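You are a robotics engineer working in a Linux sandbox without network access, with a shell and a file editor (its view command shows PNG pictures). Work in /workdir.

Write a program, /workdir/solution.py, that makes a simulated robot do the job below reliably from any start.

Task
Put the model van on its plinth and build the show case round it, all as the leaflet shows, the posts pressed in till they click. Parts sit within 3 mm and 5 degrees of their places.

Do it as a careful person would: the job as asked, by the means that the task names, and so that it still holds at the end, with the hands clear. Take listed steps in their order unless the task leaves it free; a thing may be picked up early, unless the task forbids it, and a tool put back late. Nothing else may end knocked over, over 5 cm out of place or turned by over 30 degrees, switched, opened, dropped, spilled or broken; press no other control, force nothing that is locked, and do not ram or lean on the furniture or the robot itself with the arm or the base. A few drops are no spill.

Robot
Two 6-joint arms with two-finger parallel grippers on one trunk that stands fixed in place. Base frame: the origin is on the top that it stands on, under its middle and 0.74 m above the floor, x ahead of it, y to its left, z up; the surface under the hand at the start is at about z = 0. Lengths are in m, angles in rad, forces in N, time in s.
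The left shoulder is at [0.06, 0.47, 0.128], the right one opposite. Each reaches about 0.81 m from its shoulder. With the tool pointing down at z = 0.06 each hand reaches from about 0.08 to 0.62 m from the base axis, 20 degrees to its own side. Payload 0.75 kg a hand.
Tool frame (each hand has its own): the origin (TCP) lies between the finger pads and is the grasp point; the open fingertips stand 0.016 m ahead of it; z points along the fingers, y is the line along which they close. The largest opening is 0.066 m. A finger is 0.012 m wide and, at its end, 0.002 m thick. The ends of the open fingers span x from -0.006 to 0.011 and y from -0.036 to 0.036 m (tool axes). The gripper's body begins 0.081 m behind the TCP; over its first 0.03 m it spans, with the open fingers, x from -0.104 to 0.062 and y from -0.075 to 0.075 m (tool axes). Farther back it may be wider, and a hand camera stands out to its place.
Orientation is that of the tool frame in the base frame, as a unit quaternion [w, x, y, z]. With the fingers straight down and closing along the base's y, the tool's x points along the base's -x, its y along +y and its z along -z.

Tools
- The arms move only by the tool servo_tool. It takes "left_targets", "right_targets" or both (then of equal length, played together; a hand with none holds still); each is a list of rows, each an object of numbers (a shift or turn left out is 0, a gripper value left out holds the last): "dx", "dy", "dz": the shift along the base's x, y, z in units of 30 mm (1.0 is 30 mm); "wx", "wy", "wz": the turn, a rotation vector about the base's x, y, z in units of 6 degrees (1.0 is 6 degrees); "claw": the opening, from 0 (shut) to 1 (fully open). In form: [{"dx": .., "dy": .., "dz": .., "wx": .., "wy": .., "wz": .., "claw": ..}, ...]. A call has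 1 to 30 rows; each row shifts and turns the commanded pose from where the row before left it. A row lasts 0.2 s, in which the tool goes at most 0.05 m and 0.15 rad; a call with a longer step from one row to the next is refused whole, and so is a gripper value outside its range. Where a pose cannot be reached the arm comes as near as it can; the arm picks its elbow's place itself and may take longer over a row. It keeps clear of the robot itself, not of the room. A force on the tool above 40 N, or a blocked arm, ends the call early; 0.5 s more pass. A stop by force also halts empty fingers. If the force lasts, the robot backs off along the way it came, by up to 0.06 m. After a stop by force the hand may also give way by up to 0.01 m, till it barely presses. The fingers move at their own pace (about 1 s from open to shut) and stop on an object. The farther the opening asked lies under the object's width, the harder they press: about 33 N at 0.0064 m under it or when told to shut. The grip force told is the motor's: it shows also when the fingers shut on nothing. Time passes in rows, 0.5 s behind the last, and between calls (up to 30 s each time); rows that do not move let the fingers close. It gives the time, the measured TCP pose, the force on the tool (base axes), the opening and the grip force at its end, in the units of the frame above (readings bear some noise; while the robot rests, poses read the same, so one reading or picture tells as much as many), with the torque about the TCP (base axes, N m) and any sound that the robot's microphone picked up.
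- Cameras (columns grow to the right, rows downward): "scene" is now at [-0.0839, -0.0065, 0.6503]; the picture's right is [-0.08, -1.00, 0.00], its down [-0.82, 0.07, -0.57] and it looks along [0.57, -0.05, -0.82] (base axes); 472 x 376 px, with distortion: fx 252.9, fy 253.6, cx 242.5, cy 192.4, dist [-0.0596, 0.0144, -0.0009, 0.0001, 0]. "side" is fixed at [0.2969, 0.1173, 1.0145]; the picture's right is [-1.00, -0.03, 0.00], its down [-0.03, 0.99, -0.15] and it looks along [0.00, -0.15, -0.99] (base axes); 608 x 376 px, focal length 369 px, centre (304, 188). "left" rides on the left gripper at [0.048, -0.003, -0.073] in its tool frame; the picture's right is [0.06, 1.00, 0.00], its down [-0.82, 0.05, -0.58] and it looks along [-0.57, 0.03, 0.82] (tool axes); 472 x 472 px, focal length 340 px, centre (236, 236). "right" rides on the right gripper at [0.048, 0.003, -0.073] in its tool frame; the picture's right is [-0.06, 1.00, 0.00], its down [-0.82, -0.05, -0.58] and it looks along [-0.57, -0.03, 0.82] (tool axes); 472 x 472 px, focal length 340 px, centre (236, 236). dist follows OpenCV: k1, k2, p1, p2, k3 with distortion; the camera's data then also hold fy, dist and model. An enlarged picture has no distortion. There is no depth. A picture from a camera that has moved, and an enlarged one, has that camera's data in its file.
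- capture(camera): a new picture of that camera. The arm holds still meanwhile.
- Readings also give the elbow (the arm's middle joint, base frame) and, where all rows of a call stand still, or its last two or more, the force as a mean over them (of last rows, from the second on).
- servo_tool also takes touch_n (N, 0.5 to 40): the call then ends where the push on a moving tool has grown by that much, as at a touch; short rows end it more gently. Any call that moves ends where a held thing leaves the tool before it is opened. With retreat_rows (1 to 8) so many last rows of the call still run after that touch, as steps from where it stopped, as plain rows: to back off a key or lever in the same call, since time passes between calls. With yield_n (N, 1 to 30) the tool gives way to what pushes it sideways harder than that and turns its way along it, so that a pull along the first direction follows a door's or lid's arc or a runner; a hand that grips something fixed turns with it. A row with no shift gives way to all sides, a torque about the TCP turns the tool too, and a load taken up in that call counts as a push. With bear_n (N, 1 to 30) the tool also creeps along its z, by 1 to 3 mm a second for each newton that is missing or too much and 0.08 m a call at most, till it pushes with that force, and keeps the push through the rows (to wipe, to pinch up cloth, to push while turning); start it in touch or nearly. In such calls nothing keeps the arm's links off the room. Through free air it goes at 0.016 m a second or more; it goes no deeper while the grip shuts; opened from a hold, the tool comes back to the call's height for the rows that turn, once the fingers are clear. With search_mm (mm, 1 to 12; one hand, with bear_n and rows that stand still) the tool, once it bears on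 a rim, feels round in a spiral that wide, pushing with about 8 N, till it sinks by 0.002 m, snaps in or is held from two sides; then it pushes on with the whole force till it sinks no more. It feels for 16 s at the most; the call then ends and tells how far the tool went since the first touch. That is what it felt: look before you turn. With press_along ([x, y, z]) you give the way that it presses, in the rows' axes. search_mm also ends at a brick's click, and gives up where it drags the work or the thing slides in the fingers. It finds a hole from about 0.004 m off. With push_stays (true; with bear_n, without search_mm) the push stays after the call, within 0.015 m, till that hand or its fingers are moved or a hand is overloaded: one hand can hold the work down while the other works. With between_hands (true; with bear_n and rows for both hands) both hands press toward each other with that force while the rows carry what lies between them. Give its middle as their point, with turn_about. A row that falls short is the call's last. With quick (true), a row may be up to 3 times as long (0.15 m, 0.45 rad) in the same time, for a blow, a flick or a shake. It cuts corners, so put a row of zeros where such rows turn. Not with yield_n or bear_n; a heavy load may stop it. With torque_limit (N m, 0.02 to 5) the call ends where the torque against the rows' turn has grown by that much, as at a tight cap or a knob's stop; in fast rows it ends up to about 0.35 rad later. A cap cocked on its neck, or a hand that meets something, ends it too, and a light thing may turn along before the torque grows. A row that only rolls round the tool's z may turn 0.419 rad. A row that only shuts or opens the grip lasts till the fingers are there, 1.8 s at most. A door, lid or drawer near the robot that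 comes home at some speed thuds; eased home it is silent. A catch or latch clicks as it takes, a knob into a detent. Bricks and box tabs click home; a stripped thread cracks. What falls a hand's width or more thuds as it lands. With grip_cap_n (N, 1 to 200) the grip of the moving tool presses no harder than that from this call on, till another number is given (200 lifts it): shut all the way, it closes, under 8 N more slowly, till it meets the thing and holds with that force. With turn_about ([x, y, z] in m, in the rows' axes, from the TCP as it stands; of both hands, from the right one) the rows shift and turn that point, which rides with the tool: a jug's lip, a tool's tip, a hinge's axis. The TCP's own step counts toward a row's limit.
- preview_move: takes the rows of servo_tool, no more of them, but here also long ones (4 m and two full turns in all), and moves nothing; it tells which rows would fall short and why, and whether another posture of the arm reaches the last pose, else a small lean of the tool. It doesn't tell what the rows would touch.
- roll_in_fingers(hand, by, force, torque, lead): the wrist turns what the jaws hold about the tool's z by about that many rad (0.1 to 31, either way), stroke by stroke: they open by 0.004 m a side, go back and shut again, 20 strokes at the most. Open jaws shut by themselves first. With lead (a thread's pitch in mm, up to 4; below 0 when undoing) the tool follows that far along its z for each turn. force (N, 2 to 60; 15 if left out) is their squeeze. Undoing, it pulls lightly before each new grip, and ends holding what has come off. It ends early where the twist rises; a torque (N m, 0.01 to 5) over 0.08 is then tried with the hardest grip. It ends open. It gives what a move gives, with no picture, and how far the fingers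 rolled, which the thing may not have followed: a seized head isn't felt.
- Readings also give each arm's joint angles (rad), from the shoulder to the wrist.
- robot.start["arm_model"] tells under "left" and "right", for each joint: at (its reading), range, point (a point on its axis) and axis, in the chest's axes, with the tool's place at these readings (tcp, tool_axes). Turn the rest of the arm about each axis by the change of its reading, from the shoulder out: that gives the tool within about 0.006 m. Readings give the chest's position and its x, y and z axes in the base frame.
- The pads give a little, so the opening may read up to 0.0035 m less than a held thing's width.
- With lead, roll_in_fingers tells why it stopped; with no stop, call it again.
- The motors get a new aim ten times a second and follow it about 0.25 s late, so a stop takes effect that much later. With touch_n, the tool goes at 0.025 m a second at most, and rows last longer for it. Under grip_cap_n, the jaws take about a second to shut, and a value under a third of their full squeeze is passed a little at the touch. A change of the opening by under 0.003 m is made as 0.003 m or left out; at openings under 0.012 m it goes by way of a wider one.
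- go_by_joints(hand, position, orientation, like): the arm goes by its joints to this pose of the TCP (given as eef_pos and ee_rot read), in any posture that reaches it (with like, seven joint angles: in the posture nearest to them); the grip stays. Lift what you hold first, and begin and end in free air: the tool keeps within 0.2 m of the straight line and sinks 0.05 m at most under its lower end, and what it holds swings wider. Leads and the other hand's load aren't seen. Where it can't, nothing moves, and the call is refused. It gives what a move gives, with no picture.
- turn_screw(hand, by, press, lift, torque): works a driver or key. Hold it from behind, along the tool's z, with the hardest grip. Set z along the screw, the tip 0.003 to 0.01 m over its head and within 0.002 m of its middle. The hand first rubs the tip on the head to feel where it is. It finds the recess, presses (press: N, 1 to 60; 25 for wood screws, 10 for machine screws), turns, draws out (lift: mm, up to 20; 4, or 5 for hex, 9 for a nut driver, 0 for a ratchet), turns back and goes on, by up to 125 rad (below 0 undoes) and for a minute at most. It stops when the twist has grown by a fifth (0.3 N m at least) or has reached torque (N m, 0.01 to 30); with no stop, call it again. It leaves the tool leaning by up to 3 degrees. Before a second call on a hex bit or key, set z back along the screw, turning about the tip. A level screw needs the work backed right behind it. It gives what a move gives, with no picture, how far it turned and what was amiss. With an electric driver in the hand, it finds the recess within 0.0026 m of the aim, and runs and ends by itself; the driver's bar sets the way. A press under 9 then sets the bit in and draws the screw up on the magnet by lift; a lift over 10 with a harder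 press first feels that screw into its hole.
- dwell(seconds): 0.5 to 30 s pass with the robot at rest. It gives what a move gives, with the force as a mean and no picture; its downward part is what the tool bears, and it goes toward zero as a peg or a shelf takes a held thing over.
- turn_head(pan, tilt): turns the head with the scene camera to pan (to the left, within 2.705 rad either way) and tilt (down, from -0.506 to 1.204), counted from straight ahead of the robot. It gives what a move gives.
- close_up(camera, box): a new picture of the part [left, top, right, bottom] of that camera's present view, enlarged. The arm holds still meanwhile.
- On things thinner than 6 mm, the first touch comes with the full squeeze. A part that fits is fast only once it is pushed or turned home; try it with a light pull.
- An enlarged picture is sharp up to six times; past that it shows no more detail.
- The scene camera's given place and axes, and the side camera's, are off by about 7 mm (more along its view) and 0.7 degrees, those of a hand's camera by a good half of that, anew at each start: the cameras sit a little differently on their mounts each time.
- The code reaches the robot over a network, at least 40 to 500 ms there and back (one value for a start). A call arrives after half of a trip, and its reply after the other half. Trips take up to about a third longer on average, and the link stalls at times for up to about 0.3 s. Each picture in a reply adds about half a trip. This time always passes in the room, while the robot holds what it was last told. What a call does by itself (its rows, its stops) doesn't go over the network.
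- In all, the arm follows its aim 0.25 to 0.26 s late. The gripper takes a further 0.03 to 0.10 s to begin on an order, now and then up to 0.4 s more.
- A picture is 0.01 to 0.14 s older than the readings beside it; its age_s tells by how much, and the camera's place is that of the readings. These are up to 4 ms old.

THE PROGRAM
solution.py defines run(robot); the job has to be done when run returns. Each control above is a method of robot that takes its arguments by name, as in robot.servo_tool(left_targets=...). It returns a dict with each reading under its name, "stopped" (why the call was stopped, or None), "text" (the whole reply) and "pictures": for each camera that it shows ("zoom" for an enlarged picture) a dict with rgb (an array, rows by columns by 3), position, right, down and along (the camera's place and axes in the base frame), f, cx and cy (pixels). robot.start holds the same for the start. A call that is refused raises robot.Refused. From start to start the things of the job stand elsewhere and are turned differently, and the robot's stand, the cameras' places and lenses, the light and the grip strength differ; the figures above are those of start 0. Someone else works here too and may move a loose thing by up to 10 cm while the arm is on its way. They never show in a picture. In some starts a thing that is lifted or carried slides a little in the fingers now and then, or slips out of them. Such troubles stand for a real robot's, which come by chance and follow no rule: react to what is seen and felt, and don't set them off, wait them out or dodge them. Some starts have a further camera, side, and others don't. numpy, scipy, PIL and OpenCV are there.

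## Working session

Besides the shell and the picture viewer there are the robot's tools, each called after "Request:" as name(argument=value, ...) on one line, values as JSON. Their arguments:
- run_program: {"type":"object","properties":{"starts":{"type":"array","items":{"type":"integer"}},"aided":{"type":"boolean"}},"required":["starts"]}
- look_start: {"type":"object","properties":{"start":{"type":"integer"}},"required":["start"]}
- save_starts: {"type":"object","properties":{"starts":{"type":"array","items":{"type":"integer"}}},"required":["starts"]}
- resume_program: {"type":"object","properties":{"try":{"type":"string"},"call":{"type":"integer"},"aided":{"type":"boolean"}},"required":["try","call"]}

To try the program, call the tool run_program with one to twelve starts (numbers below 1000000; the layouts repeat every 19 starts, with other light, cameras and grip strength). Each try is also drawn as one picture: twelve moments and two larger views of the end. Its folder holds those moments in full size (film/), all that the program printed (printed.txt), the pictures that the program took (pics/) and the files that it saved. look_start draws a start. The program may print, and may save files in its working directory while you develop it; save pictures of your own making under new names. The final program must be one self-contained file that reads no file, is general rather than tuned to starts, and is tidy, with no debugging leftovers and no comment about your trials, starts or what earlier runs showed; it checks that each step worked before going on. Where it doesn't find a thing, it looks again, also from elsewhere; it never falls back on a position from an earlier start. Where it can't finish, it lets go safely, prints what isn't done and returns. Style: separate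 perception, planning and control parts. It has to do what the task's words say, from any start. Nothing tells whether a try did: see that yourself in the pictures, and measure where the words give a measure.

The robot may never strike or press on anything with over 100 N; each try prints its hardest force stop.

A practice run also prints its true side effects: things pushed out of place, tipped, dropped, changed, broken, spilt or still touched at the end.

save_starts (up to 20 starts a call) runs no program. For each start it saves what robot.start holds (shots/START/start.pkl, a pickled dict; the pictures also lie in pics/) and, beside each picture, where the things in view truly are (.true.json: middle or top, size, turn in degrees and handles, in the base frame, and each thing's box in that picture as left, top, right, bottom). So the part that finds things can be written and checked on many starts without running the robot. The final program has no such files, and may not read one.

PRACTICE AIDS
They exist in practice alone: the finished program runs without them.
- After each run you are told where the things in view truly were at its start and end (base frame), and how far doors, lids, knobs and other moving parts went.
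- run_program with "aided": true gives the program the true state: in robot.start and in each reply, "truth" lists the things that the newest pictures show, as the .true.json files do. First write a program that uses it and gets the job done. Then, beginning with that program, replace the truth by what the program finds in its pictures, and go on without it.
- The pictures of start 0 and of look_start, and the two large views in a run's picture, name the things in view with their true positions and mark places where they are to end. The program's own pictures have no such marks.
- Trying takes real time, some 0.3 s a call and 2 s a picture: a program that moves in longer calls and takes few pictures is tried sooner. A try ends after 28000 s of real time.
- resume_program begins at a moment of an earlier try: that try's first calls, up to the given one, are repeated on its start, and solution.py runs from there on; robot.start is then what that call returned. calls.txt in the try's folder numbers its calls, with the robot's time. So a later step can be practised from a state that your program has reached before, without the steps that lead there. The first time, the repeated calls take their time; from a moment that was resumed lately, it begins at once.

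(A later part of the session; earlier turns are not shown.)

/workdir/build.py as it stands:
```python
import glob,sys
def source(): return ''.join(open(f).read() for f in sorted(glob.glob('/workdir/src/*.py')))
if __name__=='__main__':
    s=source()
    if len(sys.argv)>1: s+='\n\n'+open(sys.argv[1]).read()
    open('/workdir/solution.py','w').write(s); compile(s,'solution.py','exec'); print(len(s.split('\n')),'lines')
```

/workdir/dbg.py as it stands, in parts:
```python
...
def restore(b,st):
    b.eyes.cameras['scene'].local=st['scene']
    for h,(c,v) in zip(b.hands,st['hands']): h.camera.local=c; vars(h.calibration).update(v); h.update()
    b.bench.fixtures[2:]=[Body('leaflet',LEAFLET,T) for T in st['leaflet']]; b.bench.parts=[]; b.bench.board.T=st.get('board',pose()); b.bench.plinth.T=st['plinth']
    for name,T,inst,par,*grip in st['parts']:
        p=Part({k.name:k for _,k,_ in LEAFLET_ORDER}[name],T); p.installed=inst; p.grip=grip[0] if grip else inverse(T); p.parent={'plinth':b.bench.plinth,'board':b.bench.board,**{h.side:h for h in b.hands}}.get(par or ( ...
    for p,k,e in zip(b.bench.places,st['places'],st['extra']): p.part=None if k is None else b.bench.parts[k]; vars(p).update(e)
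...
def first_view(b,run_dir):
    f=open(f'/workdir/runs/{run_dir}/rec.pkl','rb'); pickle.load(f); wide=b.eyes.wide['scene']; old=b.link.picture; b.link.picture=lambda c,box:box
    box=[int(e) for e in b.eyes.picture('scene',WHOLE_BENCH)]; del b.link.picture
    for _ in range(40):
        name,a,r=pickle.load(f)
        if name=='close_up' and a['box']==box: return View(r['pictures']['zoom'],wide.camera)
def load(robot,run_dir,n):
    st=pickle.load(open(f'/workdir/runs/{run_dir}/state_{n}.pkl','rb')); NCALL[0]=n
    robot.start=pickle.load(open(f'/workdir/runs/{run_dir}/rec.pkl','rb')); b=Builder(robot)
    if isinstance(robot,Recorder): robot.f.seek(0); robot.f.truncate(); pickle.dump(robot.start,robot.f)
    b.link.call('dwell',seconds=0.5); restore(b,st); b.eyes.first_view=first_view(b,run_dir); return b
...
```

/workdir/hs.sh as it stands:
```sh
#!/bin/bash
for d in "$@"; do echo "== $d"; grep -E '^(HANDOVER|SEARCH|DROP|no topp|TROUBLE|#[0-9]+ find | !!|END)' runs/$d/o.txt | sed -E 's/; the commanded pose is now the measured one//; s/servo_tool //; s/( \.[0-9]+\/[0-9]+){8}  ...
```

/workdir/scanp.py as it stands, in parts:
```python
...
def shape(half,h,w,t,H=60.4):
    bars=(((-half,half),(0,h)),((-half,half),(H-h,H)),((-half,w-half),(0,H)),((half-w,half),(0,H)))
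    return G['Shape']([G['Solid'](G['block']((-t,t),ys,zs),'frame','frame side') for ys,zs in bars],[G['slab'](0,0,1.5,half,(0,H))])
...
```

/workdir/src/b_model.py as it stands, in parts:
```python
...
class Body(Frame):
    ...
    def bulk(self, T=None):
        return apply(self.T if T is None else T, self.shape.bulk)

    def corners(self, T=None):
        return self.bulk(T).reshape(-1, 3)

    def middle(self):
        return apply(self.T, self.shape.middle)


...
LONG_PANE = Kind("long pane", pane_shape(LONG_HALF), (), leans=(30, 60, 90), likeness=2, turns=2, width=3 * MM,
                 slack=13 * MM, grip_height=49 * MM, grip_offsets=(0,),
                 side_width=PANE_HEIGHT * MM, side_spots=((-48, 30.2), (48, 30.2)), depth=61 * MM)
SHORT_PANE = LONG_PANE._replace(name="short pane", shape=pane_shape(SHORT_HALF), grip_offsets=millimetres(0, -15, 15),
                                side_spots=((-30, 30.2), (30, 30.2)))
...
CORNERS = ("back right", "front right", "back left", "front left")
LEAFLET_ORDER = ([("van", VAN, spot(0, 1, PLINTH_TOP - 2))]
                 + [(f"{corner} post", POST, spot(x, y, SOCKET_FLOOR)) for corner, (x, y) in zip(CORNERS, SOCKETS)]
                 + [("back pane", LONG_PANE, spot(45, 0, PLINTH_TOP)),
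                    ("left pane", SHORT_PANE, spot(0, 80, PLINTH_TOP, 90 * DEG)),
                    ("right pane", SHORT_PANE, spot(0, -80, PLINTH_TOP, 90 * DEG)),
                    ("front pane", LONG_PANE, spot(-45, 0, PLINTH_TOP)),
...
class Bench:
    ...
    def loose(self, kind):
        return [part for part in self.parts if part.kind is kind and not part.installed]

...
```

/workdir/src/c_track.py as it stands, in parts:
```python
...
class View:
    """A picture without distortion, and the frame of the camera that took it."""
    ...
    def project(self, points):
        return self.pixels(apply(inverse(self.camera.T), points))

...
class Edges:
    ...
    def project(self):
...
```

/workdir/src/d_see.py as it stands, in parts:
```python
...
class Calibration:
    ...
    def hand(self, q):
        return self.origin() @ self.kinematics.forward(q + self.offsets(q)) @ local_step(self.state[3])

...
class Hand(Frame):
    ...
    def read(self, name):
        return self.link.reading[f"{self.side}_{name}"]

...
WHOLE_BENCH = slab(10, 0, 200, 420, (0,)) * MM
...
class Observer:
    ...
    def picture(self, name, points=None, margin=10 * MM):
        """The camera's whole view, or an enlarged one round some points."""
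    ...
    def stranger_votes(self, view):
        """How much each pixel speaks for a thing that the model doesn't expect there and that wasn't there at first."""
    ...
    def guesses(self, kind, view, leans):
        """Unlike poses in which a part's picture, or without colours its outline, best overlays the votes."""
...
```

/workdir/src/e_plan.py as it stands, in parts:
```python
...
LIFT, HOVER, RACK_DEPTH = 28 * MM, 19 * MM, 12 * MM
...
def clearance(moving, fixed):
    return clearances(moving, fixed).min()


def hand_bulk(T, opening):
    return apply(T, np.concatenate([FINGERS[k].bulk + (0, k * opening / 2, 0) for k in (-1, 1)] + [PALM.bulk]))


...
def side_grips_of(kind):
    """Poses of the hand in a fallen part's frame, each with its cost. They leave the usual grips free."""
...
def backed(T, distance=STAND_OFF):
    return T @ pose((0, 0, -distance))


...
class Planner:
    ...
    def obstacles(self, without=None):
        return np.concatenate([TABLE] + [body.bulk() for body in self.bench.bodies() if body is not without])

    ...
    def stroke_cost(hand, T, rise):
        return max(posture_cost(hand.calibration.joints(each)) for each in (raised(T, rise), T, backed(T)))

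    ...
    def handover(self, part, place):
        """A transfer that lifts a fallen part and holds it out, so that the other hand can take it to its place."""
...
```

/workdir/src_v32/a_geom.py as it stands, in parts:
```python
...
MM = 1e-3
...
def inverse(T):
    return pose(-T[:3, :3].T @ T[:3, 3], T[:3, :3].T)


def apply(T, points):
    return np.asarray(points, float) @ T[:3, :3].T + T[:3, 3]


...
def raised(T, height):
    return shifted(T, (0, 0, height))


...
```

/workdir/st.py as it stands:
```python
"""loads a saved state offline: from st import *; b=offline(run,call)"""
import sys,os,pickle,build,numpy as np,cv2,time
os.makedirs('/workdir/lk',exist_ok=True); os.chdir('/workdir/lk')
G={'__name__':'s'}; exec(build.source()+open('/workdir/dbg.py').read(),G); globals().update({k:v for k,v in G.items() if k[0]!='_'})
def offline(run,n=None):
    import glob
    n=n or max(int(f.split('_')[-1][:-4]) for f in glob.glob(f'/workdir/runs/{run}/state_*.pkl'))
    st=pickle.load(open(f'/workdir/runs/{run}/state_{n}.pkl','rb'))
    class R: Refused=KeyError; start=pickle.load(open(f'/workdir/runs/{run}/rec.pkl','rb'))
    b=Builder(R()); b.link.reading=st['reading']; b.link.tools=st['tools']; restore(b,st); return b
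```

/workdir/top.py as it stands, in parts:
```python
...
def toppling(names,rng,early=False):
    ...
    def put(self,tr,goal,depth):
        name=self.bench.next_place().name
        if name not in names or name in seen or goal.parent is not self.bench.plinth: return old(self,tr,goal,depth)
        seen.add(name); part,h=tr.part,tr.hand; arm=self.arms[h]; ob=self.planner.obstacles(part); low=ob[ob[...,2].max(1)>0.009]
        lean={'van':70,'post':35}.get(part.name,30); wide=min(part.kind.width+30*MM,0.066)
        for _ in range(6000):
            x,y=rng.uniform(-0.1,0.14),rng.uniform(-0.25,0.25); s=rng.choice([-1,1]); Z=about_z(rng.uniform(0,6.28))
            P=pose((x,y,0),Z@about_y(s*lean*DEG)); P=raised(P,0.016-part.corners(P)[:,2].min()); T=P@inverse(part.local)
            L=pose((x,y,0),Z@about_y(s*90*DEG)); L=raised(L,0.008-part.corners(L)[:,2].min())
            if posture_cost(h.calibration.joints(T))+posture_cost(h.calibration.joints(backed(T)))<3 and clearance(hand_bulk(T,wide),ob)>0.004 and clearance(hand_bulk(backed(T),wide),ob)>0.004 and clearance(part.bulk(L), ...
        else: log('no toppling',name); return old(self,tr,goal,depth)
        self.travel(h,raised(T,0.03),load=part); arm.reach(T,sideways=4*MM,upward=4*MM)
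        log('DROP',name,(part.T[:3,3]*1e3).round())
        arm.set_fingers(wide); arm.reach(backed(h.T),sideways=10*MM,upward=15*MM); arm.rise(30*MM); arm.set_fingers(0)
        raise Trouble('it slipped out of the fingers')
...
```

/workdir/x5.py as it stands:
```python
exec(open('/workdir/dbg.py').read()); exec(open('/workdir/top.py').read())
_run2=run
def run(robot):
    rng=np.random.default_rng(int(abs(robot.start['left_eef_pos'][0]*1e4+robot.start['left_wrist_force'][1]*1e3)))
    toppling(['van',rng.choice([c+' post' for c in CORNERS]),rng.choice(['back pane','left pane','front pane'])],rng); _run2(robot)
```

Request:
run_program(starts=[103,104])

```text
start 103: the program ran to its end; ended at 1265 s after 1151 calls; force stops 0; side effects: none; picture: runs/034_start103/film.png
truly, at the start (base frame, m): model van middle [0.448, -0.06, 0.032], turned 96.0 degrees; long pane middle [0.368, -0.256, 0.04], turned -90.0 degrees; short pane middle [0.28, -0.198, 0.04], turned -90.0 degrees; long pane middle [0.453, -0.256, 0.04], turned -90.0 degrees; short pane middle [0.28, -0.32, 0.04], turned -90.0 degrees; case lid middle [0.235, 0.227, 0.023], turned -153.0 degrees; corner post middle [0.428, 0.291, 0.045], turned -90.0 degrees; corner post middle [0.428, 0.241, 0.045], turned -90.0 degrees; corner post middle [0.428, 0.191, 0.045], turned -90.0 degrees; corner post middle [0.428, 0.141, 0.045], turned -90.0 degrees; model plinth middle [0.338, -0.02, 0.018], turned -90.0 degrees; case board middle [0.358, -0.02, 0.011], turned -90.0 degrees; case leaflet middle [0.63, -0.101, 0.133], turned -92.0 degrees; polishing cloth middle [0.315, 0.507, 0.019], its own corners [[0.46, 0.467, 0.001], [0.338, 0.456, 0.001], [0.221, 0.608, 0.018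], [0.314, 0.469, 0.042]], 23% lying open; orange t-shirt middle [0.531, -0.502, 0.044], its own corners (two of the hem, then the upper outer ends) [[0.523, -0.408, 0.003], [0.549, -0.512, 0.002], [0.402, -0.421, 0.012], [0.59, -0.433, 0.001]], the middle of its top edge [0.499, -0.612, 0.005], 12% lying open
truly, at the end (base frame, m): model van middle [0.338, -0.02, 0.049], turned -90.0 degrees; long pane middle [0.382, -0.02, 0.059], turned -90.0 degrees; short pane middle [0.337, -0.099, 0.059], turned 180.0 degrees; long pane middle [0.292, -0.019, 0.059], turned -90.0 degrees; short pane middle [0.338, 0.06, 0.059], turned -180.0 degrees; case lid middle [0.337, -0.02, 0.099], turned -90.0 degrees; corner post middle [0.382, -0.1, 0.054], turned -90.0 degrees; corner post middle [0.293, 0.06, 0.054], turned -90.0 degrees; corner post middle [0.292, -0.1, 0.054], turned -90.0 degrees; corner post middle [0.383, 0.06, 0.054], turned 0.0 degrees; polishing cloth middle [0.315, 0.507, 0.019], its own corners [[0.46, 0.467, 0.001], [0.338, 0.456, 0.001], [0.221, 0.608, 0.018], [0.314, 0.469, 0.042]], 23% lying open; orange t-shirt middle [0.531, -0.502, 0.044], its own corners (two of the hem, then the upper outer ends) [[0.523, -0.408, 0.003], [0.549, -0.512, 0.002], [0.402, -0.421, 0.012], [0.59, -0.433, 0.001]], the middle of its top edge [0.499, -0.612, 0.005], 12% lying open
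front right post: it slipped out of the fingers; looking again
The show case is built.

start 104: the program ran to its end; ended at 720 s after 665 calls; force stops 0; side effects: none; picture: runs/034_start104/film.png
truly, at the start (base frame, m): model van middle [0.453, -0.019, 0.032], turned 73.0 degrees; long pane middle [0.368, -0.206, 0.04], turned -90.0 degrees; short pane middle [0.28, -0.148, 0.04], turned -90.0 degrees; long pane middle [0.453, -0.206, 0.04], turned -90.0 degrees; short pane middle [0.28, -0.27, 0.04], turned -90.0 degrees; case lid middle [0.268, 0.227, 0.023], turned 5.0 degrees; corner post middle [0.428, 0.341, 0.045], turned -90.0 degrees; corner post middle [0.428, 0.291, 0.045], turned -90.0 degrees; corner post middle [0.428, 0.241, 0.045], turned -90.0 degrees; corner post middle [0.428, 0.191, 0.045], turned -90.0 degrees; model plinth middle [0.338, 0.03, 0.018], turned -90.0 degrees; case board middle [0.358, 0.03, 0.011], turned -90.0 degrees; case leaflet middle [0.633, 0.03, 0.133], turned -90.0 degrees; polishing cloth middle [0.315, 0.557, 0.019], its own corners [[0.46, 0.517, 0.001], [0.338, 0.506, 0.001], [0.221, 0.658, 0.018], [0.314, 0.52, 0.042]], 23% lying open; orange t-shirt middle [0.531, -0.451, 0.044], its own corners (two of the hem, then the upper outer ends) [[0.523, -0.358, 0.003], [0.549, -0.462, 0.002], [0.402, -0.371, 0.012], [0.59, -0.383, 0.001]], the middle of its top edge [0.499, -0.562, 0.005], 12% lying open
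truly, at the end (base frame, m): model van middle [0.338, 0.03, 0.049], turned -90.0 degrees; long pane middle [0.368, -0.206, 0.04], turned -90.0 degrees; short pane middle [0.28, -0.148, 0.04], turned -90.0 degrees; long pane middle [0.453, -0.206, 0.04], turned -90.0 degrees; short pane middle [0.28, -0.27, 0.04], turned -90.0 degrees; case lid middle [0.267, 0.227, 0.023], turned 5.0 degrees; corner post middle [0.382, 0.11, 0.054], turned -90.0 degrees; corner post middle [0.293, -0.05, 0.054], turned -90.0 degrees; corner post middle [0.383, -0.05, 0.054], turned -90.0 degrees; corner post middle [0.411, 0.096, 0.015], turned -3.0 degrees; polishing cloth middle [0.315, 0.557, 0.019], its own corners [[0.46, 0.517, 0.001], [0.338, 0.506, 0.001], [0.221, 0.658, 0.018], [0.314, 0.52, 0.042]], 23% lying open; orange t-shirt middle [0.531, -0.451, 0.044], its own corners (two of the hem, then the upper outer ends) [[0.523, -0.358, 0.003], [0.549, -0.462, 0.002], [0.402, -0.371, 0.012], [0.59, -0.383, 0.001]], the middle of its top edge [0.499, -0.562, 0.005], 12% lying open
back right post: it slipped out of the fingers; looking again
front left post: no hand can bring it to its place; looking again
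front left post: no hand can bring it to its place; looking again
front left post: no hand can bring it to its place; looking again
front left post: no hand can bring it to its place; looking again
front left post: no hand can bring it to its place; looking again
front left post: no hand can bring it to its place; looking again
Giving up: the front left post couldn't be set.
Not done: front left post, back pane, left pane, right pane, front pane, lid.
```

```bash
cd /workdir && ./hs.sh 034_start103 034_start104; grep 'no topp' runs/034*/o.txt; awk '/^HANDOVER/{f=1} f{print} /^END/{if(f)exit}' runs/034_start103/o.txt | cut -c1-170 | head -60
```

```text
== 034_start103
no toppling van ;van ;back right post
 !! ;back right post
DROP front right post [-93 -208 19]
TROUBLE in install it slipped out of the fingers
SEARCH post
#27 find post True .. [-89.85 -207.95 14.55 -59.23 -76.26 -63.68] 6.2s ;front right post
 !! ;front right post
HANDOVER right to left ;back left post
 !! ;back left post ;front left post
 !! ;front left post ;back pane ;left pane ;right pane
no toppling front pane ;front pane ;lid
== 034_start104
END van False
 !!
no toppling van ;van
DROP back right post [76 112 19]
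TROUBLE in install it slipped out of the fingers
SEARCH post
#30 find post True .85/233 .83/241 .94/228 .94/230 [76.18 101.16 14.88 71.13 67.63 -71.72] 1.7s ;back right post
 !! ;back right post ;front right post
 !! ;front right post ;back left post
 !! ;back left post
TROUBLE in install no hand can bring it to its place
runs/034_start103/o.txt:no toppling van
runs/034_start103/o.txt:no toppling front pane
runs/034_start104/o.txt:no toppling van
HANDOVER right to left
 c424 r n18 cmd[45.9 171.3 127.8 60.3 24.3 5.5] did[47.6 175.3 136.3 62.4 21.4 10.8] F[-8 -11 -2] op13.2 
#40 look t=491 True [B1.00/405 P.99/245 r.95/177 l.98/218 *.88/233(4:11)] r[0.4 0.7 -0.9 0 -0.1 -0.1] bd[-0.4 0.2 0] pl[0 0 0] part[-0.9 0.2 -0.9 -0.1 -1.7 -0.5]
 c430 l n20 cmd[-79.1 -348.8 2.4 26.2 -41.6 -57.9] did[-73.6 -335 -7.7 30.4 -46.6 -51.7] F[-3 12 -4] op30.0 
#41 look t=503 True [l.83/335 *1.00/16] l[-0.3 -0.2 -0.2 0.2 0 -0.1] part[0.2 -0.2 -0.1 0 0 0.5]
 c433 l n4 cmd[18.2 -8.3 -24.5 -1 -0.2 0.4] did[18 -10.8 -18.7 -1.7 -0.7 0.3] F[0 -1 6] op30.0 
 c434 l n1 cmd[0.4 2.4 0 0.7 0.5 0.3] did[0.1 2.3 -4.5 1 0.6 0.2] F[-4 12 -5] op30.0 
#42 look t=508 True [l.90/450 *1.00/19] l[0.3 0.4 -0.1 0 0 0] part[-0.1 -0.1 0.1 0.1 0.1 0.3]
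 c437 l n1 cmd[1.4 -2.7 -7.4 -0.1 0.1 -0.3] did[1.7 -2.9 -3.4 -0.1 -0.1 0] F[0 -2 5] op30.0 
 c438 l n1 cmd[0.7 -1.7 -8 0 0.2 -0.3] did[1.3 -0.6 -8.6 -0.3 0.2 -0.5] F[0 0 5] op30.0 
 c439 l n1 cmd[0.7 -3.7 -6.9 0.3 0 0.1] did[0.8 -3.1 -7 0.4 0.2 0] F[0 3 4] op30.0 
 c440 l n1 cmd[0.7 -2.6 -4.5 0 -0.1 0.1] did[1.9 -1.1 -8.4 0.9 0.1 0.5] F[-3 9 -3] op30.0 
 c441 l n1 cmd[-0.3 -3.1 -1.3 -0.8 -0.2 -0.3] did[0.7 -3.7 1.5 -1.2 -0.3 -0.3] F[-1 4 2] op30.0 
 c442 l n1 cmd[-0.6 -0.3 -2.6 0.2 0 0] did[-0.3 -1.3 -1.4 -0.1 0 0] F[1 -2 5] op30.0 
 c443 l n1 cmd[-0.2 0.4 -2.5 0.3 0 0] did[-0.9 0.3 -2.2 0.2 -0.2 0] F[1 -2 6] op30.0 
 c444 l n1 cmd[0.8 -0.4 -1.9 0.2 0.2 0] did[0.1 -0.6 -3.2 0.3 0.2 0.1] F[-1 4 2] op30.0 
 c445 l n1 cmd[1.1 -0.8 -1.7 -0.1 0 -0.1] did[0.1 -0.4 -1.8 0.2 0 -0.1] F[-3 3 3] op30.0 
 c446 l n2 cmd[0 0 0 0 0 0] did[0.5 -0.7 0.2 -0.3 -0.1 0] F[0 0 5] op13.2 
 c447 r n2 cmd[0 0 0 0 0 0] did[1.3 0.7 0.4 0.4 -0.5 -0.2] F[6 4 2] op24.0 
 c448 r n6 cmd[16.4 -35.8 38.3 -0.1 0.1 -0.2] did[13.8 -35.4 27.4 -0.8 1.2 0] F[0 1 -7] op24.0 
 c449 r n1 cmd[2.2 -0.5 0 0.8 -1.2 0] did[2.4 -0.2 1.7 0.7 -0.9 0.2] F[5 5 -2] op24.0 
 c451 r n31 cmd[20.1 -352 32.6 10.5 -111 116.2] did[22.7 -350 42.6 26 -103.4 122.5] F[10 -1 4] op65.7 
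 c452 l n10 cmd[104.2 60.1 -103.2 25.6 3 -22.1] did[101.1 60.4 -98 23.3 4.3 -24] F[1 -2 5] op13.2 off[-0.1 0.5 32.5 -0.2 0.4 -0.3]
#43 look t=534 True [B1.00/392 P.97/227 l.80/132 r.98/408 *1.00/66] l[0.3 -0.6 0.4 -0.2 0 0] bd[-0.4 0.2 0] pl[-0.1 0 0] part[1 0.2 0.5 0 0.5 -0.2] off[1 -0.3 32 -0.4 0 0
 c458 l n1 cmd[-0.8 -0.1 -5.7 0.3 0 0] did[0 -0.4 -5.1 -0.1 0.1 0.1] F[2 -2 5] op13.2 off[0.9 -0.8 26.9 -0.5 0.1 0.1]
 c459 l n1 cmd[-0.9 0.2 -4 0.4 -0.1 -0.1] did[-1 0.5 -5.7 0.5 0 0.1] F[-4 8 -0] op13.2 off[0 0.1 21.2 -0.1 0.1 0.2]
 c460 l n1 cmd[-0.1 -0.2 -2.1 0.1 -0.1 -0.1] did[0.8 0.2 -2.2 0.3 -0.2 -0.2] F[2 -2 4] op13.2 off[1 0.6 19 0.2 -0.1 0]
 c461 l n1 cmd[-0.7 -0.3 -2 -0.2 0.1 0] did[-1.5 -0.1 -3 0 0 -0.2] F[4 -5 4] op13.2 off[-0.4 0.6 16 0.2 -0.1 -0.2]
 c462 l n1 cmd[0.5 -0.3 -2 -0.2 0.1 0.2] did[-0.1 -0.3 -0.7 -0.1 0 0] F[-1 1 3] op13.2 off[-0.5 0.1 15.3 0.1 -0.1 -0.2]
 c463 l n1 cmd[0.5 0 -2 -0.1 0.1 0.2] did[-1.2 -0.5 -2.8 0.1 0.3 0.2] F[-5 6 1] op13.2 off[-2.1 -0.3 12.5 0.2 0.2 0]
#44 look t=544 True [B1.00/377 P.96/229 l.84/121 r.99/411 *1.00/53] l[-0.2 0.2 -0.1 0 0 0] bd[-0.4 0.2 0] pl[-0.1 0 0] part[0.2 -0.1 -0.1 0 0.1 0.1] off[-1.9 0.1 12.5 0.3
 c469 l n1 cmd[1.1 0.1 -3.2 -0.2 0 0] did[0.7 -0.7 -1.8 -0.2 0 0] F[-2 2 4] op13.2 off[-1.2 -0.8 10.7 0 0.1 -0.1]
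 c470 l n1 cmd[0.7 0.5 -2.6 0 0 0.1] did[1.8 0.1 -0.9 -0.1 -0.1 0.2] F[0 -2 8] op13.2 off[0.7 -0.9 9.8 -0.1 -0.1 0.1]
 c471 l n1 cmd[-0.4 0.5 -2.3 0.1 0 -0.1] did[0 0 0 -0.1 0 -0.1] F[4 -6 14] op13.2 off[0.7 -1 9.8 -0.2 -0.1 0]
 c472 l n1 cmd[1.1 -1.7 5.3 -0.3 -0.1 0] did[0.1 0 0 0 0 0] F[-1 0 3] op13.2 off[0.8 -1 9.8 -0.2 -0.1 0]
#45 look t=551 True [B1.00/377 P.97/228 l.89/123 r.99/426 *1.00/55] l[0 0.2 0 0 0 0] bd[-0.4 0.2 0] pl[-0.1 0 0] part[-0.1 -0.1 0 0.1 -0.1 0] off[0.7 -0.7 9.8 -0.1 0 0]
 c478 l n1 cmd[0 0 4 0 0 0] did[-0.5 0.4 -0.1 0.1 0.1 0] F[-4 8 0] op13.2 off[0.1 -0.1 9.7 0 0.1 0]
 c479 l n1 cmd[0.4 -0.3 4 -0.1 -0.1 0] did[0.3 0.2 2.4 0.1 0.1 0] F[-7 10 -0] op13.2 off[0.2 0.1 12.1 0.1 0.3 0]
 c480 l n1 cmd[0.2 -0.4 4 -0.2 -0.2 0] did[0.1 -0.7 1.5 0 0 0.1] F[-5 6 1] op13.2 off[0.3 -0.6 13.6 0.1 0.3 0.1]
 c481 l n1 cmd[0.1 0.1 4 -0.2 -0.2 -0.1] did[0.1 0.4 2.3 0.2 0 0.1] F[-4 5 0] op13.2 off[0.3 0 15.9 0.3 0.3 0.2]
 c482 l n1 cmd[0 -0.2 4 -0.3 -0.2 -0.2] did[0.3 -0.5 0.3 -0.2 -0.1 -0.1] F[1 -2 -0] op13.2 off[0.8 -0.7 16.2 0.1 0.2 0]
 c483 l n1 cmd[-0.2 0.2 4 -0.2 -0.1 -0.1] did[0.1 0.5 2.1 0.2 0.1 0] F[7 -10 -0] op13.2 off[0.7 0 18.3 0.3 0.3 0.1]
 c484 l n1 cmd[-0.3 -0.2 4 -0.3 -0.2 -0.1] did[0.2 -1.3 3.3 -0.5 -0.2 -0.3] F[5 -8 -0] op13.2 off[1.2 -1.9 21.7 -0.2 0 -0.2]
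#46 look t=561 True [B1.00/389 P.97/229 l.82/127 r.99/402 *1.00/65] l[0.1 -0.2 0.1 -0.1 0 0] bd[-0.3 0.1 0] pl[-0.1 0 0] part[0 0.1 -0.1 -0.1 0 -0.2] off[1.4 -2.3 22.4 -0
 c490 l n1 cmd[-1.3 1.9 6.6 0.4 0 0.1] did[-0.5 1.4 7.3 -0.2 0 0.1] F[5 -10 -0] op13.2 off[0.8 -1.1 29.7 -0.6 0 0]
 c491 l n1 cmd[-0.7 0.3 -4.9 0.5 0 0] did[0.3 0.9 0.2 0.4 -0.5 -0.1] F[5 -6 -0] op13.2 off[1.6 0.2 29.9 -0.2 -0.5 -0.1]
 c492 l n1 cmd[-0.9 -0.3 -5 0.2 0.4 0] did[-1.4 0.3 -1.8 0 0.4 0.1] F[6 -10 2] op13.2 off[-0.1 0.4 28.1 -0.3 -0.1 0]
 c493 l n1 cmd[0.2 -0.6 -4.4 0.2 0.1 0] did[0.1 -0.2 -0.2 -0.1 0 0] F[-2 5 -0] op13.2 off[0 0.1 27.9 -0.4 -0.1 0]
 c494 l n1 cmd[0.1 -0.4 -4.3 0.3 0.1 0] did[-0.5 -0.9 -2.7 0.1 0 0] F[-6 10 -0] op13.2 off[-0.5 -0.6 25.2 -0.3 -0.1 0.1]
 c495 l n1 cmd[0.5 0.3 -3.4 0.2 0.1 -0.1] did[-0.3 -0.8 -0.9 0 0.1 0] F[-1 1 4] op13.2 off[-0.9 -1.4 24.3 -0.3 0 0.1]
 c496 l n1 cmd[0.8 0.9 -3.1 0.2 0 -0.1] did[0.2 0 -2.6 0 -0.1 -0.1] F[0 0 3] op13.2 off[-0.6 -1.4 21.7 -0.2 -0.1 0]
 c497 l n1 cmd[0.6 0.9 -2.3 0.2 0.1 0] did[0.4 1.2 -3.6 0.4 0 -0.2] F[2 -3 4] op13.2 off[-0.2 0.2 18.1 0.1 -0.1 -0.2]
 c498 l n1 cmd[0.3 -0.1 -2 -0.1 0.1 0.2] did[0.6 0.2 -1.1 0 0 0.1] F[0 2 3] op13.2 off[0.4 0.4 17 0.1 -0.1 -0.1]
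 c499 l n1 cmd[-0.2 -0.2 -2 -0.1 0.1 0.1] did[-0.1 1.6 -4.9 0.5 0.5 0.3] F[-5 7 1] op13.2 off[-0.2 2.6 12 0.6 0.3 0.2]
#47 look t=574 True [B1.00/386 P.97/229 l.88/126 r.99/404 *1.00/52] l[-0.1 0 0 0 0 0] bd[-0.3 0.1 0] pl[-0.1 0 0] part[0 -0.1 0 0.1 0 0.1] off[0 2.2 12 0.6 0.2 0]
 c505 l n1 cmd[-0.2 -1 -3 -0.4 -0.1 0] did[0.2 -2.2 -1.7 -0.7 0 -0.1] F[2 -4 4] op13.2 off[0.2 -0.7 10.2 -0.1 0.2 -0.1]
 c506 l n1 cmd[-0.3 0.3 -2.4 0 -0.1 0] did[0.3 0 -0.5 0 0 0] F[2 -4 7] op13.2 off[0.5 -0.7 9.7 -0.1 0.2 -0.1]
 c507 l n1 cmd[-0.4 0.3 -2.3 0 -0.1 0] did[-0.6 0.7 -4.2 0.1 -0.4 0] F[3 -5 4] op13.2 off[0.2 0.2 5.5 0.1 -0.2 0]
 c508 l n1 cmd[0 -0.1 -2 0 0.1 0] did[0.2 0 -0.2 0 0 -0.1] F[0 -2 4] op13.2 off[0.4 0.2 5.3 0.1 -0.2 -0.1]
 c509 l n1 cmd[-0.2 -0.1 -2 -0.1 0.1 0.1] did[-0.1 -0.4 -1.5 -0.4 0.1 0.2] F[1 -2 4] op13.2 off[0.2 -0.6 3.8 -0.3 -0.1 0.1]
```

```bash
cd /workdir && python - <<'EOF'
s=open('top.py').read()
s=s.replace("P=raised(P,0.016-part.corners(P)[:,2].min()); T=P@inverse(part.local)","P=raised(P,0.016-part.corners(P)[:,2].min()); P=raised(P,max(0,0.016-hand_bulk(P@inverse(part.local),wide)[...,2].min())); T=P@inverse(part.local)")
s=s.replace("{'van':70,'post':35}.get(part.name,30)","{'van':78,'post':35}.get(part.name,45)").replace("range(6000)","range(20000)").replace("rng.uniform(-0.1,0.14)","rng.uniform(-0.13,0.16)").replace("clearance(part.bulk(L),low)>0.012 and np.abs(part.corners(L)[:,0]-0.02).max()<0.15","clearance(part.bulk(L),low)>0.008 and np.abs(part.corners(L)[:,0]-0.02).max()<0.18")
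open('top.py','w').write(s)
s=open('x5.py').read()
s=s.replace("rng.choice([c+' post' for c in CORNERS]),rng.choice(['back pane','left pane','front pane'])","'back pane','left pane'")
open('x5.py','w').write(s)
EOF
python build.py x5.py
```

```text
2075 lines
```

Request:
run_program(starts=[105,106])

```text
start 105: the program ran to its end; ended at 1195 s after 1022 calls; force stops 0; side effects: none; picture: runs/035_start105/film.png
truly, at the start (base frame, m): model van middle [0.442, -0.074, 0.032], turned -82.0 degrees; long pane middle [0.368, -0.256, 0.04], turned -90.0 degrees; short pane middle [0.28, -0.198, 0.04], turned -90.0 degrees; long pane middle [0.453, -0.256, 0.04], turned -90.0 degrees; short pane middle [0.28, -0.32, 0.04], turned -90.0 degrees; case lid middle [0.229, 0.248, 0.023], turned 45.0 degrees; corner post middle [0.428, 0.291, 0.045], turned -90.0 degrees; corner post middle [0.428, 0.241, 0.045], turned -90.0 degrees; corner post middle [0.428, 0.191, 0.045], turned -90.0 degrees; corner post middle [0.428, 0.141, 0.045], turned -90.0 degrees; model plinth middle [0.338, -0.02, 0.018], turned -90.0 degrees; case board middle [0.358, -0.02, 0.011], turned -90.0 degrees; case leaflet middle [0.631, -0.054, 0.133], turned -90.0 degrees; orange t-shirt middle [0.531, -0.502, 0.044], its own corners (two of the hem, then the upper outer ends) [[0.523, -0.408, 0.003], [0.549, -0.512, 0.002], [0.402, -0.421, 0.012], [0.59, -0.433, 0.001]], the middle of its top edge [0.499, -0.612, 0.005], 12% lying open; polishing cloth middle [0.315, 0.507, 0.019], its own corners [[0.46, 0.467, 0.001], [0.338, 0.456, 0.001], [0.221, 0.608, 0.018], [0.314, 0.469, 0.042]], 23% lying open
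truly, at the end (base frame, m): model van middle [0.337, -0.019, 0.049], turned -90.0 degrees; long pane middle [0.236, 0.035, 0.01], turned -86.0 degrees; short pane middle [0.337, 0.061, 0.059], turned -180.0 degrees; long pane middle [0.382, -0.02, 0.059], turned -90.0 degrees; short pane middle [0.481, -0.067, 0.01], turned -29.0 degrees; case lid middle [0.228, 0.248, 0.023], turned 45.0 degrees; corner post middle [0.382, -0.1, 0.054], turned -90.0 degrees; corner post middle [0.382, 0.06, 0.054], turned -90.0 degrees; corner post middle [0.292, 0.06, 0.054], turned -90.0 degrees; corner post middle [0.292, -0.1, 0.054], turned -90.0 degrees; polishing cloth middle [0.315, 0.507, 0.019], its own corners [[0.46, 0.467, 0.001], [0.338, 0.456, 0.001], [0.221, 0.608, 0.018], [0.314, 0.469, 0.042]], 23% lying open; orange t-shirt middle [0.531, -0.502, 0.044], its own corners (two of the hem, then the upper outer ends) [[0.523, -0.408, 0.003], [0.549, -0.512, 0.002], [0.402, -0.421, 0.012], [0.59, -0.433, 0.001]], the middle of its top edge [0.499, -0.612, 0.005], 12% lying open
van: it slipped out of the fingers; looking again
back pane: it slipped out of the fingers; looking again
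left pane: it slipped out of the fingers; looking again
right pane: no hand can bring it to its place; looking again
right pane: no hand can bring it to its place; looking again
right pane: no hand can bring it to its place; looking again
right pane: no hand can bring it to its place; looking again
right pane: no hand can bring it to its place; looking again
right pane: no hand can bring it to its place; looking again
Giving up: the right pane couldn't be set.
Not done: right pane, front pane, lid.

start 106: the program ran to its end; ended at 1375 s after 1408 calls; force stops 0; side effects: none; picture: runs/035_start106/film.png
truly, at the start (base frame, m): model van middle [0.46, -0.02, 0.032], turned -87.0 degrees; long pane middle [0.368, -0.256, 0.04], turned -90.0 degrees; short pane middle [0.28, -0.198, 0.04], turned -90.0 degrees; long pane middle [0.453, -0.256, 0.04], turned -90.0 degrees; short pane middle [0.28, -0.32, 0.04], turned -90.0 degrees; case lid middle [0.236, 0.192, 0.023], turned -131.0 degrees; corner post middle [0.428, 0.291, 0.045], turned -90.0 degrees; corner post middle [0.428, 0.241, 0.045], turned -90.0 degrees; corner post middle [0.428, 0.191, 0.045], turned -90.0 degrees; corner post middle [0.428, 0.141, 0.045], turned -90.0 degrees; model plinth middle [0.338, -0.02, 0.018], turned -90.0 degrees; case board middle [0.358, -0.02, 0.011], turned -90.0 degrees; case leaflet middle [0.624, -0.13, 0.133], turned -92.0 degrees
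truly, at the end (base frame, m): model van middle [0.338, -0.02, 0.049], turned -90.0 degrees; long pane middle [0.231, -0.245, 0.01], turned 88.0 degrees; short pane middle [0.338, 0.061, 0.059], turned -180.0 degrees; long pane middle [0.383, -0.019, 0.059], turned -90.0 degrees; short pane middle [0.226, -0.04, 0.01], turned 95.0 degrees; case lid middle [0.236, 0.192, 0.023], turned -131.0 degrees; corner post middle [0.383, -0.1, 0.054], turned -90.0 degrees; corner post middle [0.293, 0.06, 0.054], turned -90.0 degrees; corner post middle [0.383, 0.06, 0.054], turned -90.0 degrees; corner post middle [0.293, -0.1, 0.054], turned -90.0 degrees; polishing cloth middle [0.315, 0.507, 0.019], its own corners [[0.46, 0.467, 0.001], [0.338, 0.456, 0.001], [0.221, 0.608, 0.018], [0.314, 0.469, 0.042]], 23% lying open; orange t-shirt middle [0.531, -0.502, 0.044], its own corners (two of the hem, then the upper outer ends) [[0.523, -0.408, 0.003], [0.549, -0.512, 0.002], [0.402, -0.421, 0.012], [0.59, -0.433, 0.001]], the middle of its top edge [0.499, -0.612, 0.005], 12% lying open; case leaflet middle [0.624, -0.13, 0.133], turned -92.0 degrees
van: it slipped out of the fingers; looking again
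back pane: it slipped out of the fingers; looking again
back pane: it isn't where it was; looking again
left pane: it slipped out of the fingers; looking again
right pane: no hand can bring it to its place; looking again
right pane: no hand can bring it to its place; looking again
right pane: no hand can bring it to its place; looking again
right pane: no hand can bring it to its place; looking again
right pane: no hand can bring it to its place; looking again
right pane: no hand can bring it to its place; looking again
Giving up: the right pane couldn't be set.
Not done: right pane, front pane, lid.
```

```bash
cd /workdir; ./hs.sh 035_start105 035_start106; grep PICK runs/035_start10[56]/o.txt | grep -E 'van|pane' | cut -c15-; cat > /tmp/t.py <<'EOF'
from st import *
for run in('035_start105','035_start106'):
    b=offline(run)
    for p in b.bench.loose(LONG_PANE)+b.bench.loose(SHORT_PANE):
      print(run,p.name,(p.T[:3,3]*1e3).round(),(p.middle()*1e3).round(),p.T[:3,:3].T.round(2).tolist())
      ob=b.planner.obstacles(p); L=[]
      for h,(c,g) in itertools.product(b.hands,side_grips_of(p.kind)):
        T=p.T@g; s=b.planner.stroke_cost(h,T,LIFT)
        if T[2,2]<-0.5 and s<np.inf: L.append((h.side[0],round(float(c+s),1),round(1e3*float(min(clearance(hand_bulk(backed(T,k+1.5*MM),.066),ob) for k in(0,.027,.055))),1)))
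      print('  ',sorted(L)[:20]); print([(pl.name,(lambda t:t and (t.hand.side,round(t.cost,1)))(b.planner.handover(p,pl))) for pl in b.bench.places if pl.kind is p.kind])
EOF
PYTHONPATH=/workdir:$PYTHONPATH python /tmp/t.py
```

```text
== 035_start105
DROP van [-103 -251 68]
TROUBLE in install it slipped out of the fingers ;van ;back right post
 !! ;back right post ;front right post
 !! ;front right post ;back left post
 !! ;back left post ;front left post
 !! ;front left post
DROP back pane [-69 58 16]
TROUBLE in install it slipped out of the fingers
SEARCH long pane
#56 find long pane True .. [-49.37 -1.17 14.83 0.67 -0.06 0.43] 3.4s ;back pane
DROP left pane [154 -17 18]
TROUBLE in install it slipped out of the fingers
SEARCH short pane
#68 find short pane False .. [0 0 0 0 0 0] 7.1s
#69 find short pane True .. [247.13 126.13 1.7 -73.68 56.08 73.49] 7.1s ;left pane
TROUBLE in install no hand can bring it to its place
== 035_start106
DROP van [-87 -125 71]
 !!
TROUBLE in install it slipped out of the fingers
SEARCH van
#12 find van True .31/809 .30/816 .86/767 .86/767 .27/795 .27/793 [-79.69 -132.48 15.96 -18.84 -3.73 161.91] 5.5s ;van ;back right post
 !! ;back right post ;front right post
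 !! ;front right post ;back left post
 !! ;back left post ;front left post
 !! ;front left post
DROP back pane [-78 -224 18]
TROUBLE in install it slipped out of the fingers
SEARCH long pane
#62 find long pane False .. [0 0 0 0 0 0] 5.8s
#63 find long pane False .. [0 0 0 0 0 0] 8.2s
#64 find long pane False .. [0 0 0 0 0 0] 11.1s
#66 find long pane False .. [0 0 0 0 0 0] 14.4s
#68 find long pane False .. [0 0 0 0 0 0] 11.7s
#70 find long pane False .. [0 0 0 0 0 0] 13.4s
#72 find long pane True .. [-52.51 0.38 19.68 -0.58 1.29 -0.45] 14.7s
TROUBLE in grasp it isn't where it was
TROUBLE in pick it isn't where it was
TROUBLE in install it isn't where it was
SEARCH long pane
#77 find long pane True .. [-63.22 -0.03 15.62 0.61 15.71 0.63] 5.2s ;back pane
DROP left pane [-82 -14 16]
TROUBLE in install it slipped out of the fingers
SEARCH short pane
#89 find short pane False .. [0 0 0 0 0 0] 4.5s
#90 find short pane True .. [251.21 110.06 4.77 51.54 48 -73.24] 8.5s ;left pane
TROUBLE in install no hand can bring it to its place
105/o.txt:PICK van right cost 0.3 from [104 -53 9] toolz [0 0.21 -0.98]
105/o.txt:PICK long pane right cost 1.0 from [30 -236 9] toolz [0 0.21 -0.98]
105/o.txt:PICK long pane right cost 1.0 from [115 -236 9] toolz [0 0.21 -0.98]
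105/o.txt:PICK short pane right cost 3.8 from [-58 -300 9] toolz [0.62 0 -0.79]
105/o.txt:PICK short pane right cost 4.2 from [-58 -178 9] toolz [0.62 0 -0.79]
106/o.txt:PICK van right cost 0.8 from [124 1 5] toolz [0 0.37 -0.93]
106/o.txt:PICK van right cost 3.0 from [-80 -132 16] toolz [0 0 -1]
106/o.txt:PICK long pane right cost 0.9 from [30 -236 9] toolz [0 0.21 -0.98]
106/o.txt:PICK long pane right cost 0.9 from [-53 0 20] toolz [0 0.21 -0.98]
106/o.txt:PICK long pane right cost 1.0 from [115 -236 9] toolz [0 0.21 -0.98]
106/o.txt:PICK short pane right cost 3.6 from [-58 -300 9] toolz [0.62 0 -0.79]
106/o.txt:PICK short pane right cost 4.1 from [-58 -178 9] toolz [0.62 0 -0.79]
035_start105 long pane [-49.  -1.  15.] [-49.  -2.  45.] [[1.0, 0.01, 0.0], [-0.01, 1.0, 0.01], [-0.0, -0.01, 1.0]]
   []
[('back pane', None), ('front pane', None)]
035_start105 short pane [247. 126.   2.] [243. 156.   5.] [[0.1, 0.11, -0.99], [-0.98, -0.14, -0.11], [-0.15, 0.98, 0.1]]
   [('l', 1.2, -23.4), ('l', 1.2, -23.4), ('l', 2.2, -21.9), ('l', 2.4, -21.9), ('l', 3.6, -41.4), ('l', 3.9, -44.4)]
[('left pane', None), ('right pane', None)]
035_start106 long pane [-63.  -0.  16.] [-55.  -0.  45.] [[0.96, 0.01, -0.27], [-0.01, 1.0, 0.01], [0.27, -0.01, 0.96]]
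   []
[('back pane', None), ('front pane', None)]
035_start106 short pane [251. 110.   5.] [252.  83.  18.] [[0.11, -0.42, -0.9], [0.99, 0.07, 0.09], [0.02, -0.91, 0.42]]
   [('l', 0.7, -11.1), ('l', 0.8, -13.4), ('l', 0.8, -11.2), ('l', 1.2, -13.4), ('l', 2.5, -41.4), ('l', 2.6, -39.2), ('l', 3.0, -39.2), ('l', 3.5, -11.9), ('l', 3.9, -12.0)]
[('left pane', None), ('right pane', None)]
```

```bash
cd /workdir && cat > fv.py <<'EOF'
"""fv.py RUN LOOKID kind : replays the search that followed a look, with the recorded pictures"""
from st import *
run,kindname=sys.argv[1],sys.argv[3]; kind={k.name:k for _,k,_ in LEAFLET_ORDER}[kindname]
f=open(f'/workdir/runs/{run}/looks.pkl','rb')
while (L:=pickle.load(f))['id']!=int(sys.argv[2]): pass
st=pickle.loads(L['state']); b=offline(run); b.link.reading=st['reading']; b.link.tools=st['tools']; restore(b,st); b.bench.parts.pop(L['part']); b.eyes.first_view=first_view(b,run)
f=open(f'/workdir/runs/{run}/rec.pkl','rb'); pickle.load(f); calls=[]
try:
    while 1: calls.append(pickle.load(f))
except EOFError: pass
b.link.picture=lambda c,box:box; box=[int(e) for e in b.eyes.picture('scene',WHOLE_BENCH)]
i=next(i for i in range(st['n'],len(calls)) if calls[i][0]=='close_up' and calls[i][1]['box']==box)
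view=View(calls[i][2]['pictures']['zoom'],b.eyes.cameras['scene']); votes=b.eyes.stranger_votes(view)['hidden']
gs=b.eyes.guesses(kind,view,(0,)+kind.leans)
im=cv2.resize(view.rgb[:,:,::-1],None,fx=3,fy=3,interpolation=cv2.INTER_CUBIC).clip(0,255).astype(np.uint8); vm=cv2.resize(np.dstack([(votes+1)*127]*3),None,fx=3,fy=3,interpolation=cv2.INTER_NEAREST).astype(np.uint8)
for k,T in enumerate(gs):
    print(k,(apply(T,kind.shape.middle)*1e3).round(),T[:3,2].round(1))
    for a,c in (view.project(apply(T,kind.shape.lines))*3+1).round().astype(int)[:48]: cv2.line(vm,a,c,(0,255,0) if k else (0,0,255))
cv2.imwrite(f'/tmp/v{sys.argv[2]}.png',np.vstack([im[330:780],vm[330:780]]))
EOF
grep -B3 SEARCH runs/035_start106/o.txt | grep '^#' | cut -c1-200; python fv.py 035_start106 61 'long pane'; python fv.py 035_start106 88 'short pane' | head -4; python -c "
import cv2,numpy as np
cv2.imwrite('/tmp/v.png',np.vstack([cv2.imread('/tmp/v61.png'),cv2.imread('/tmp/v88.png')[450:]]))"
```

```text
#11 look t=94 False [B.99/342 P.95/155(1:2) l.93/306 r.49/164(1:6) *.28/367(5:5)!] l[-0.1 0.2 0.1 0.1 0 0] bd[0.1 0 0] pl[-0.2 0 0] part[0 0 0 0 0 0]
#61 look t=766 False [B1.00/339 P.99/131 l.98/316 r.85/415 *.28/494(5:5)!] l[0.3 0.2 0.2 0 0 0.1] bd[-0.2 0.1 0] pl[-0.1 0.1 0.1] part[0 0 0 0 0 0]
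#76 look t=984 False [B1.00/339 P1.00/262 l.98/320 r.89/395 *.43/82(5:5)!] l[0 -0.2 0.2 -0.1 0 -0.1] bd[-0.2 0 0] pl[-0.2 0.1 0.1] part[0 0 0 0 0 0]
#88 look t=1145 False [B1.00/368 P1.00/204 l.98/314 r.96/46 *.26/407(5:5)!] l[0.1 0 0.2 0 0 0] bd[-0.2 0.1 0] pl[-0.2 0.1 0.1] part[0 0 0 0 0 0]
0 [-139. -215.   27.] [-0.5  0.   0.9]
1 [-142. -187.   35.] [-0.5  0.   0.9]
2 [-140. -216.   30.] [0. 0. 1.]
0 [-141. -234.   27.] [-0.5  0.   0.9]
1 [-142.  -21.   27.] [-0.5  0.   0.9]
2 [-143.  -21.   30.] [0. 0. 1.]
```

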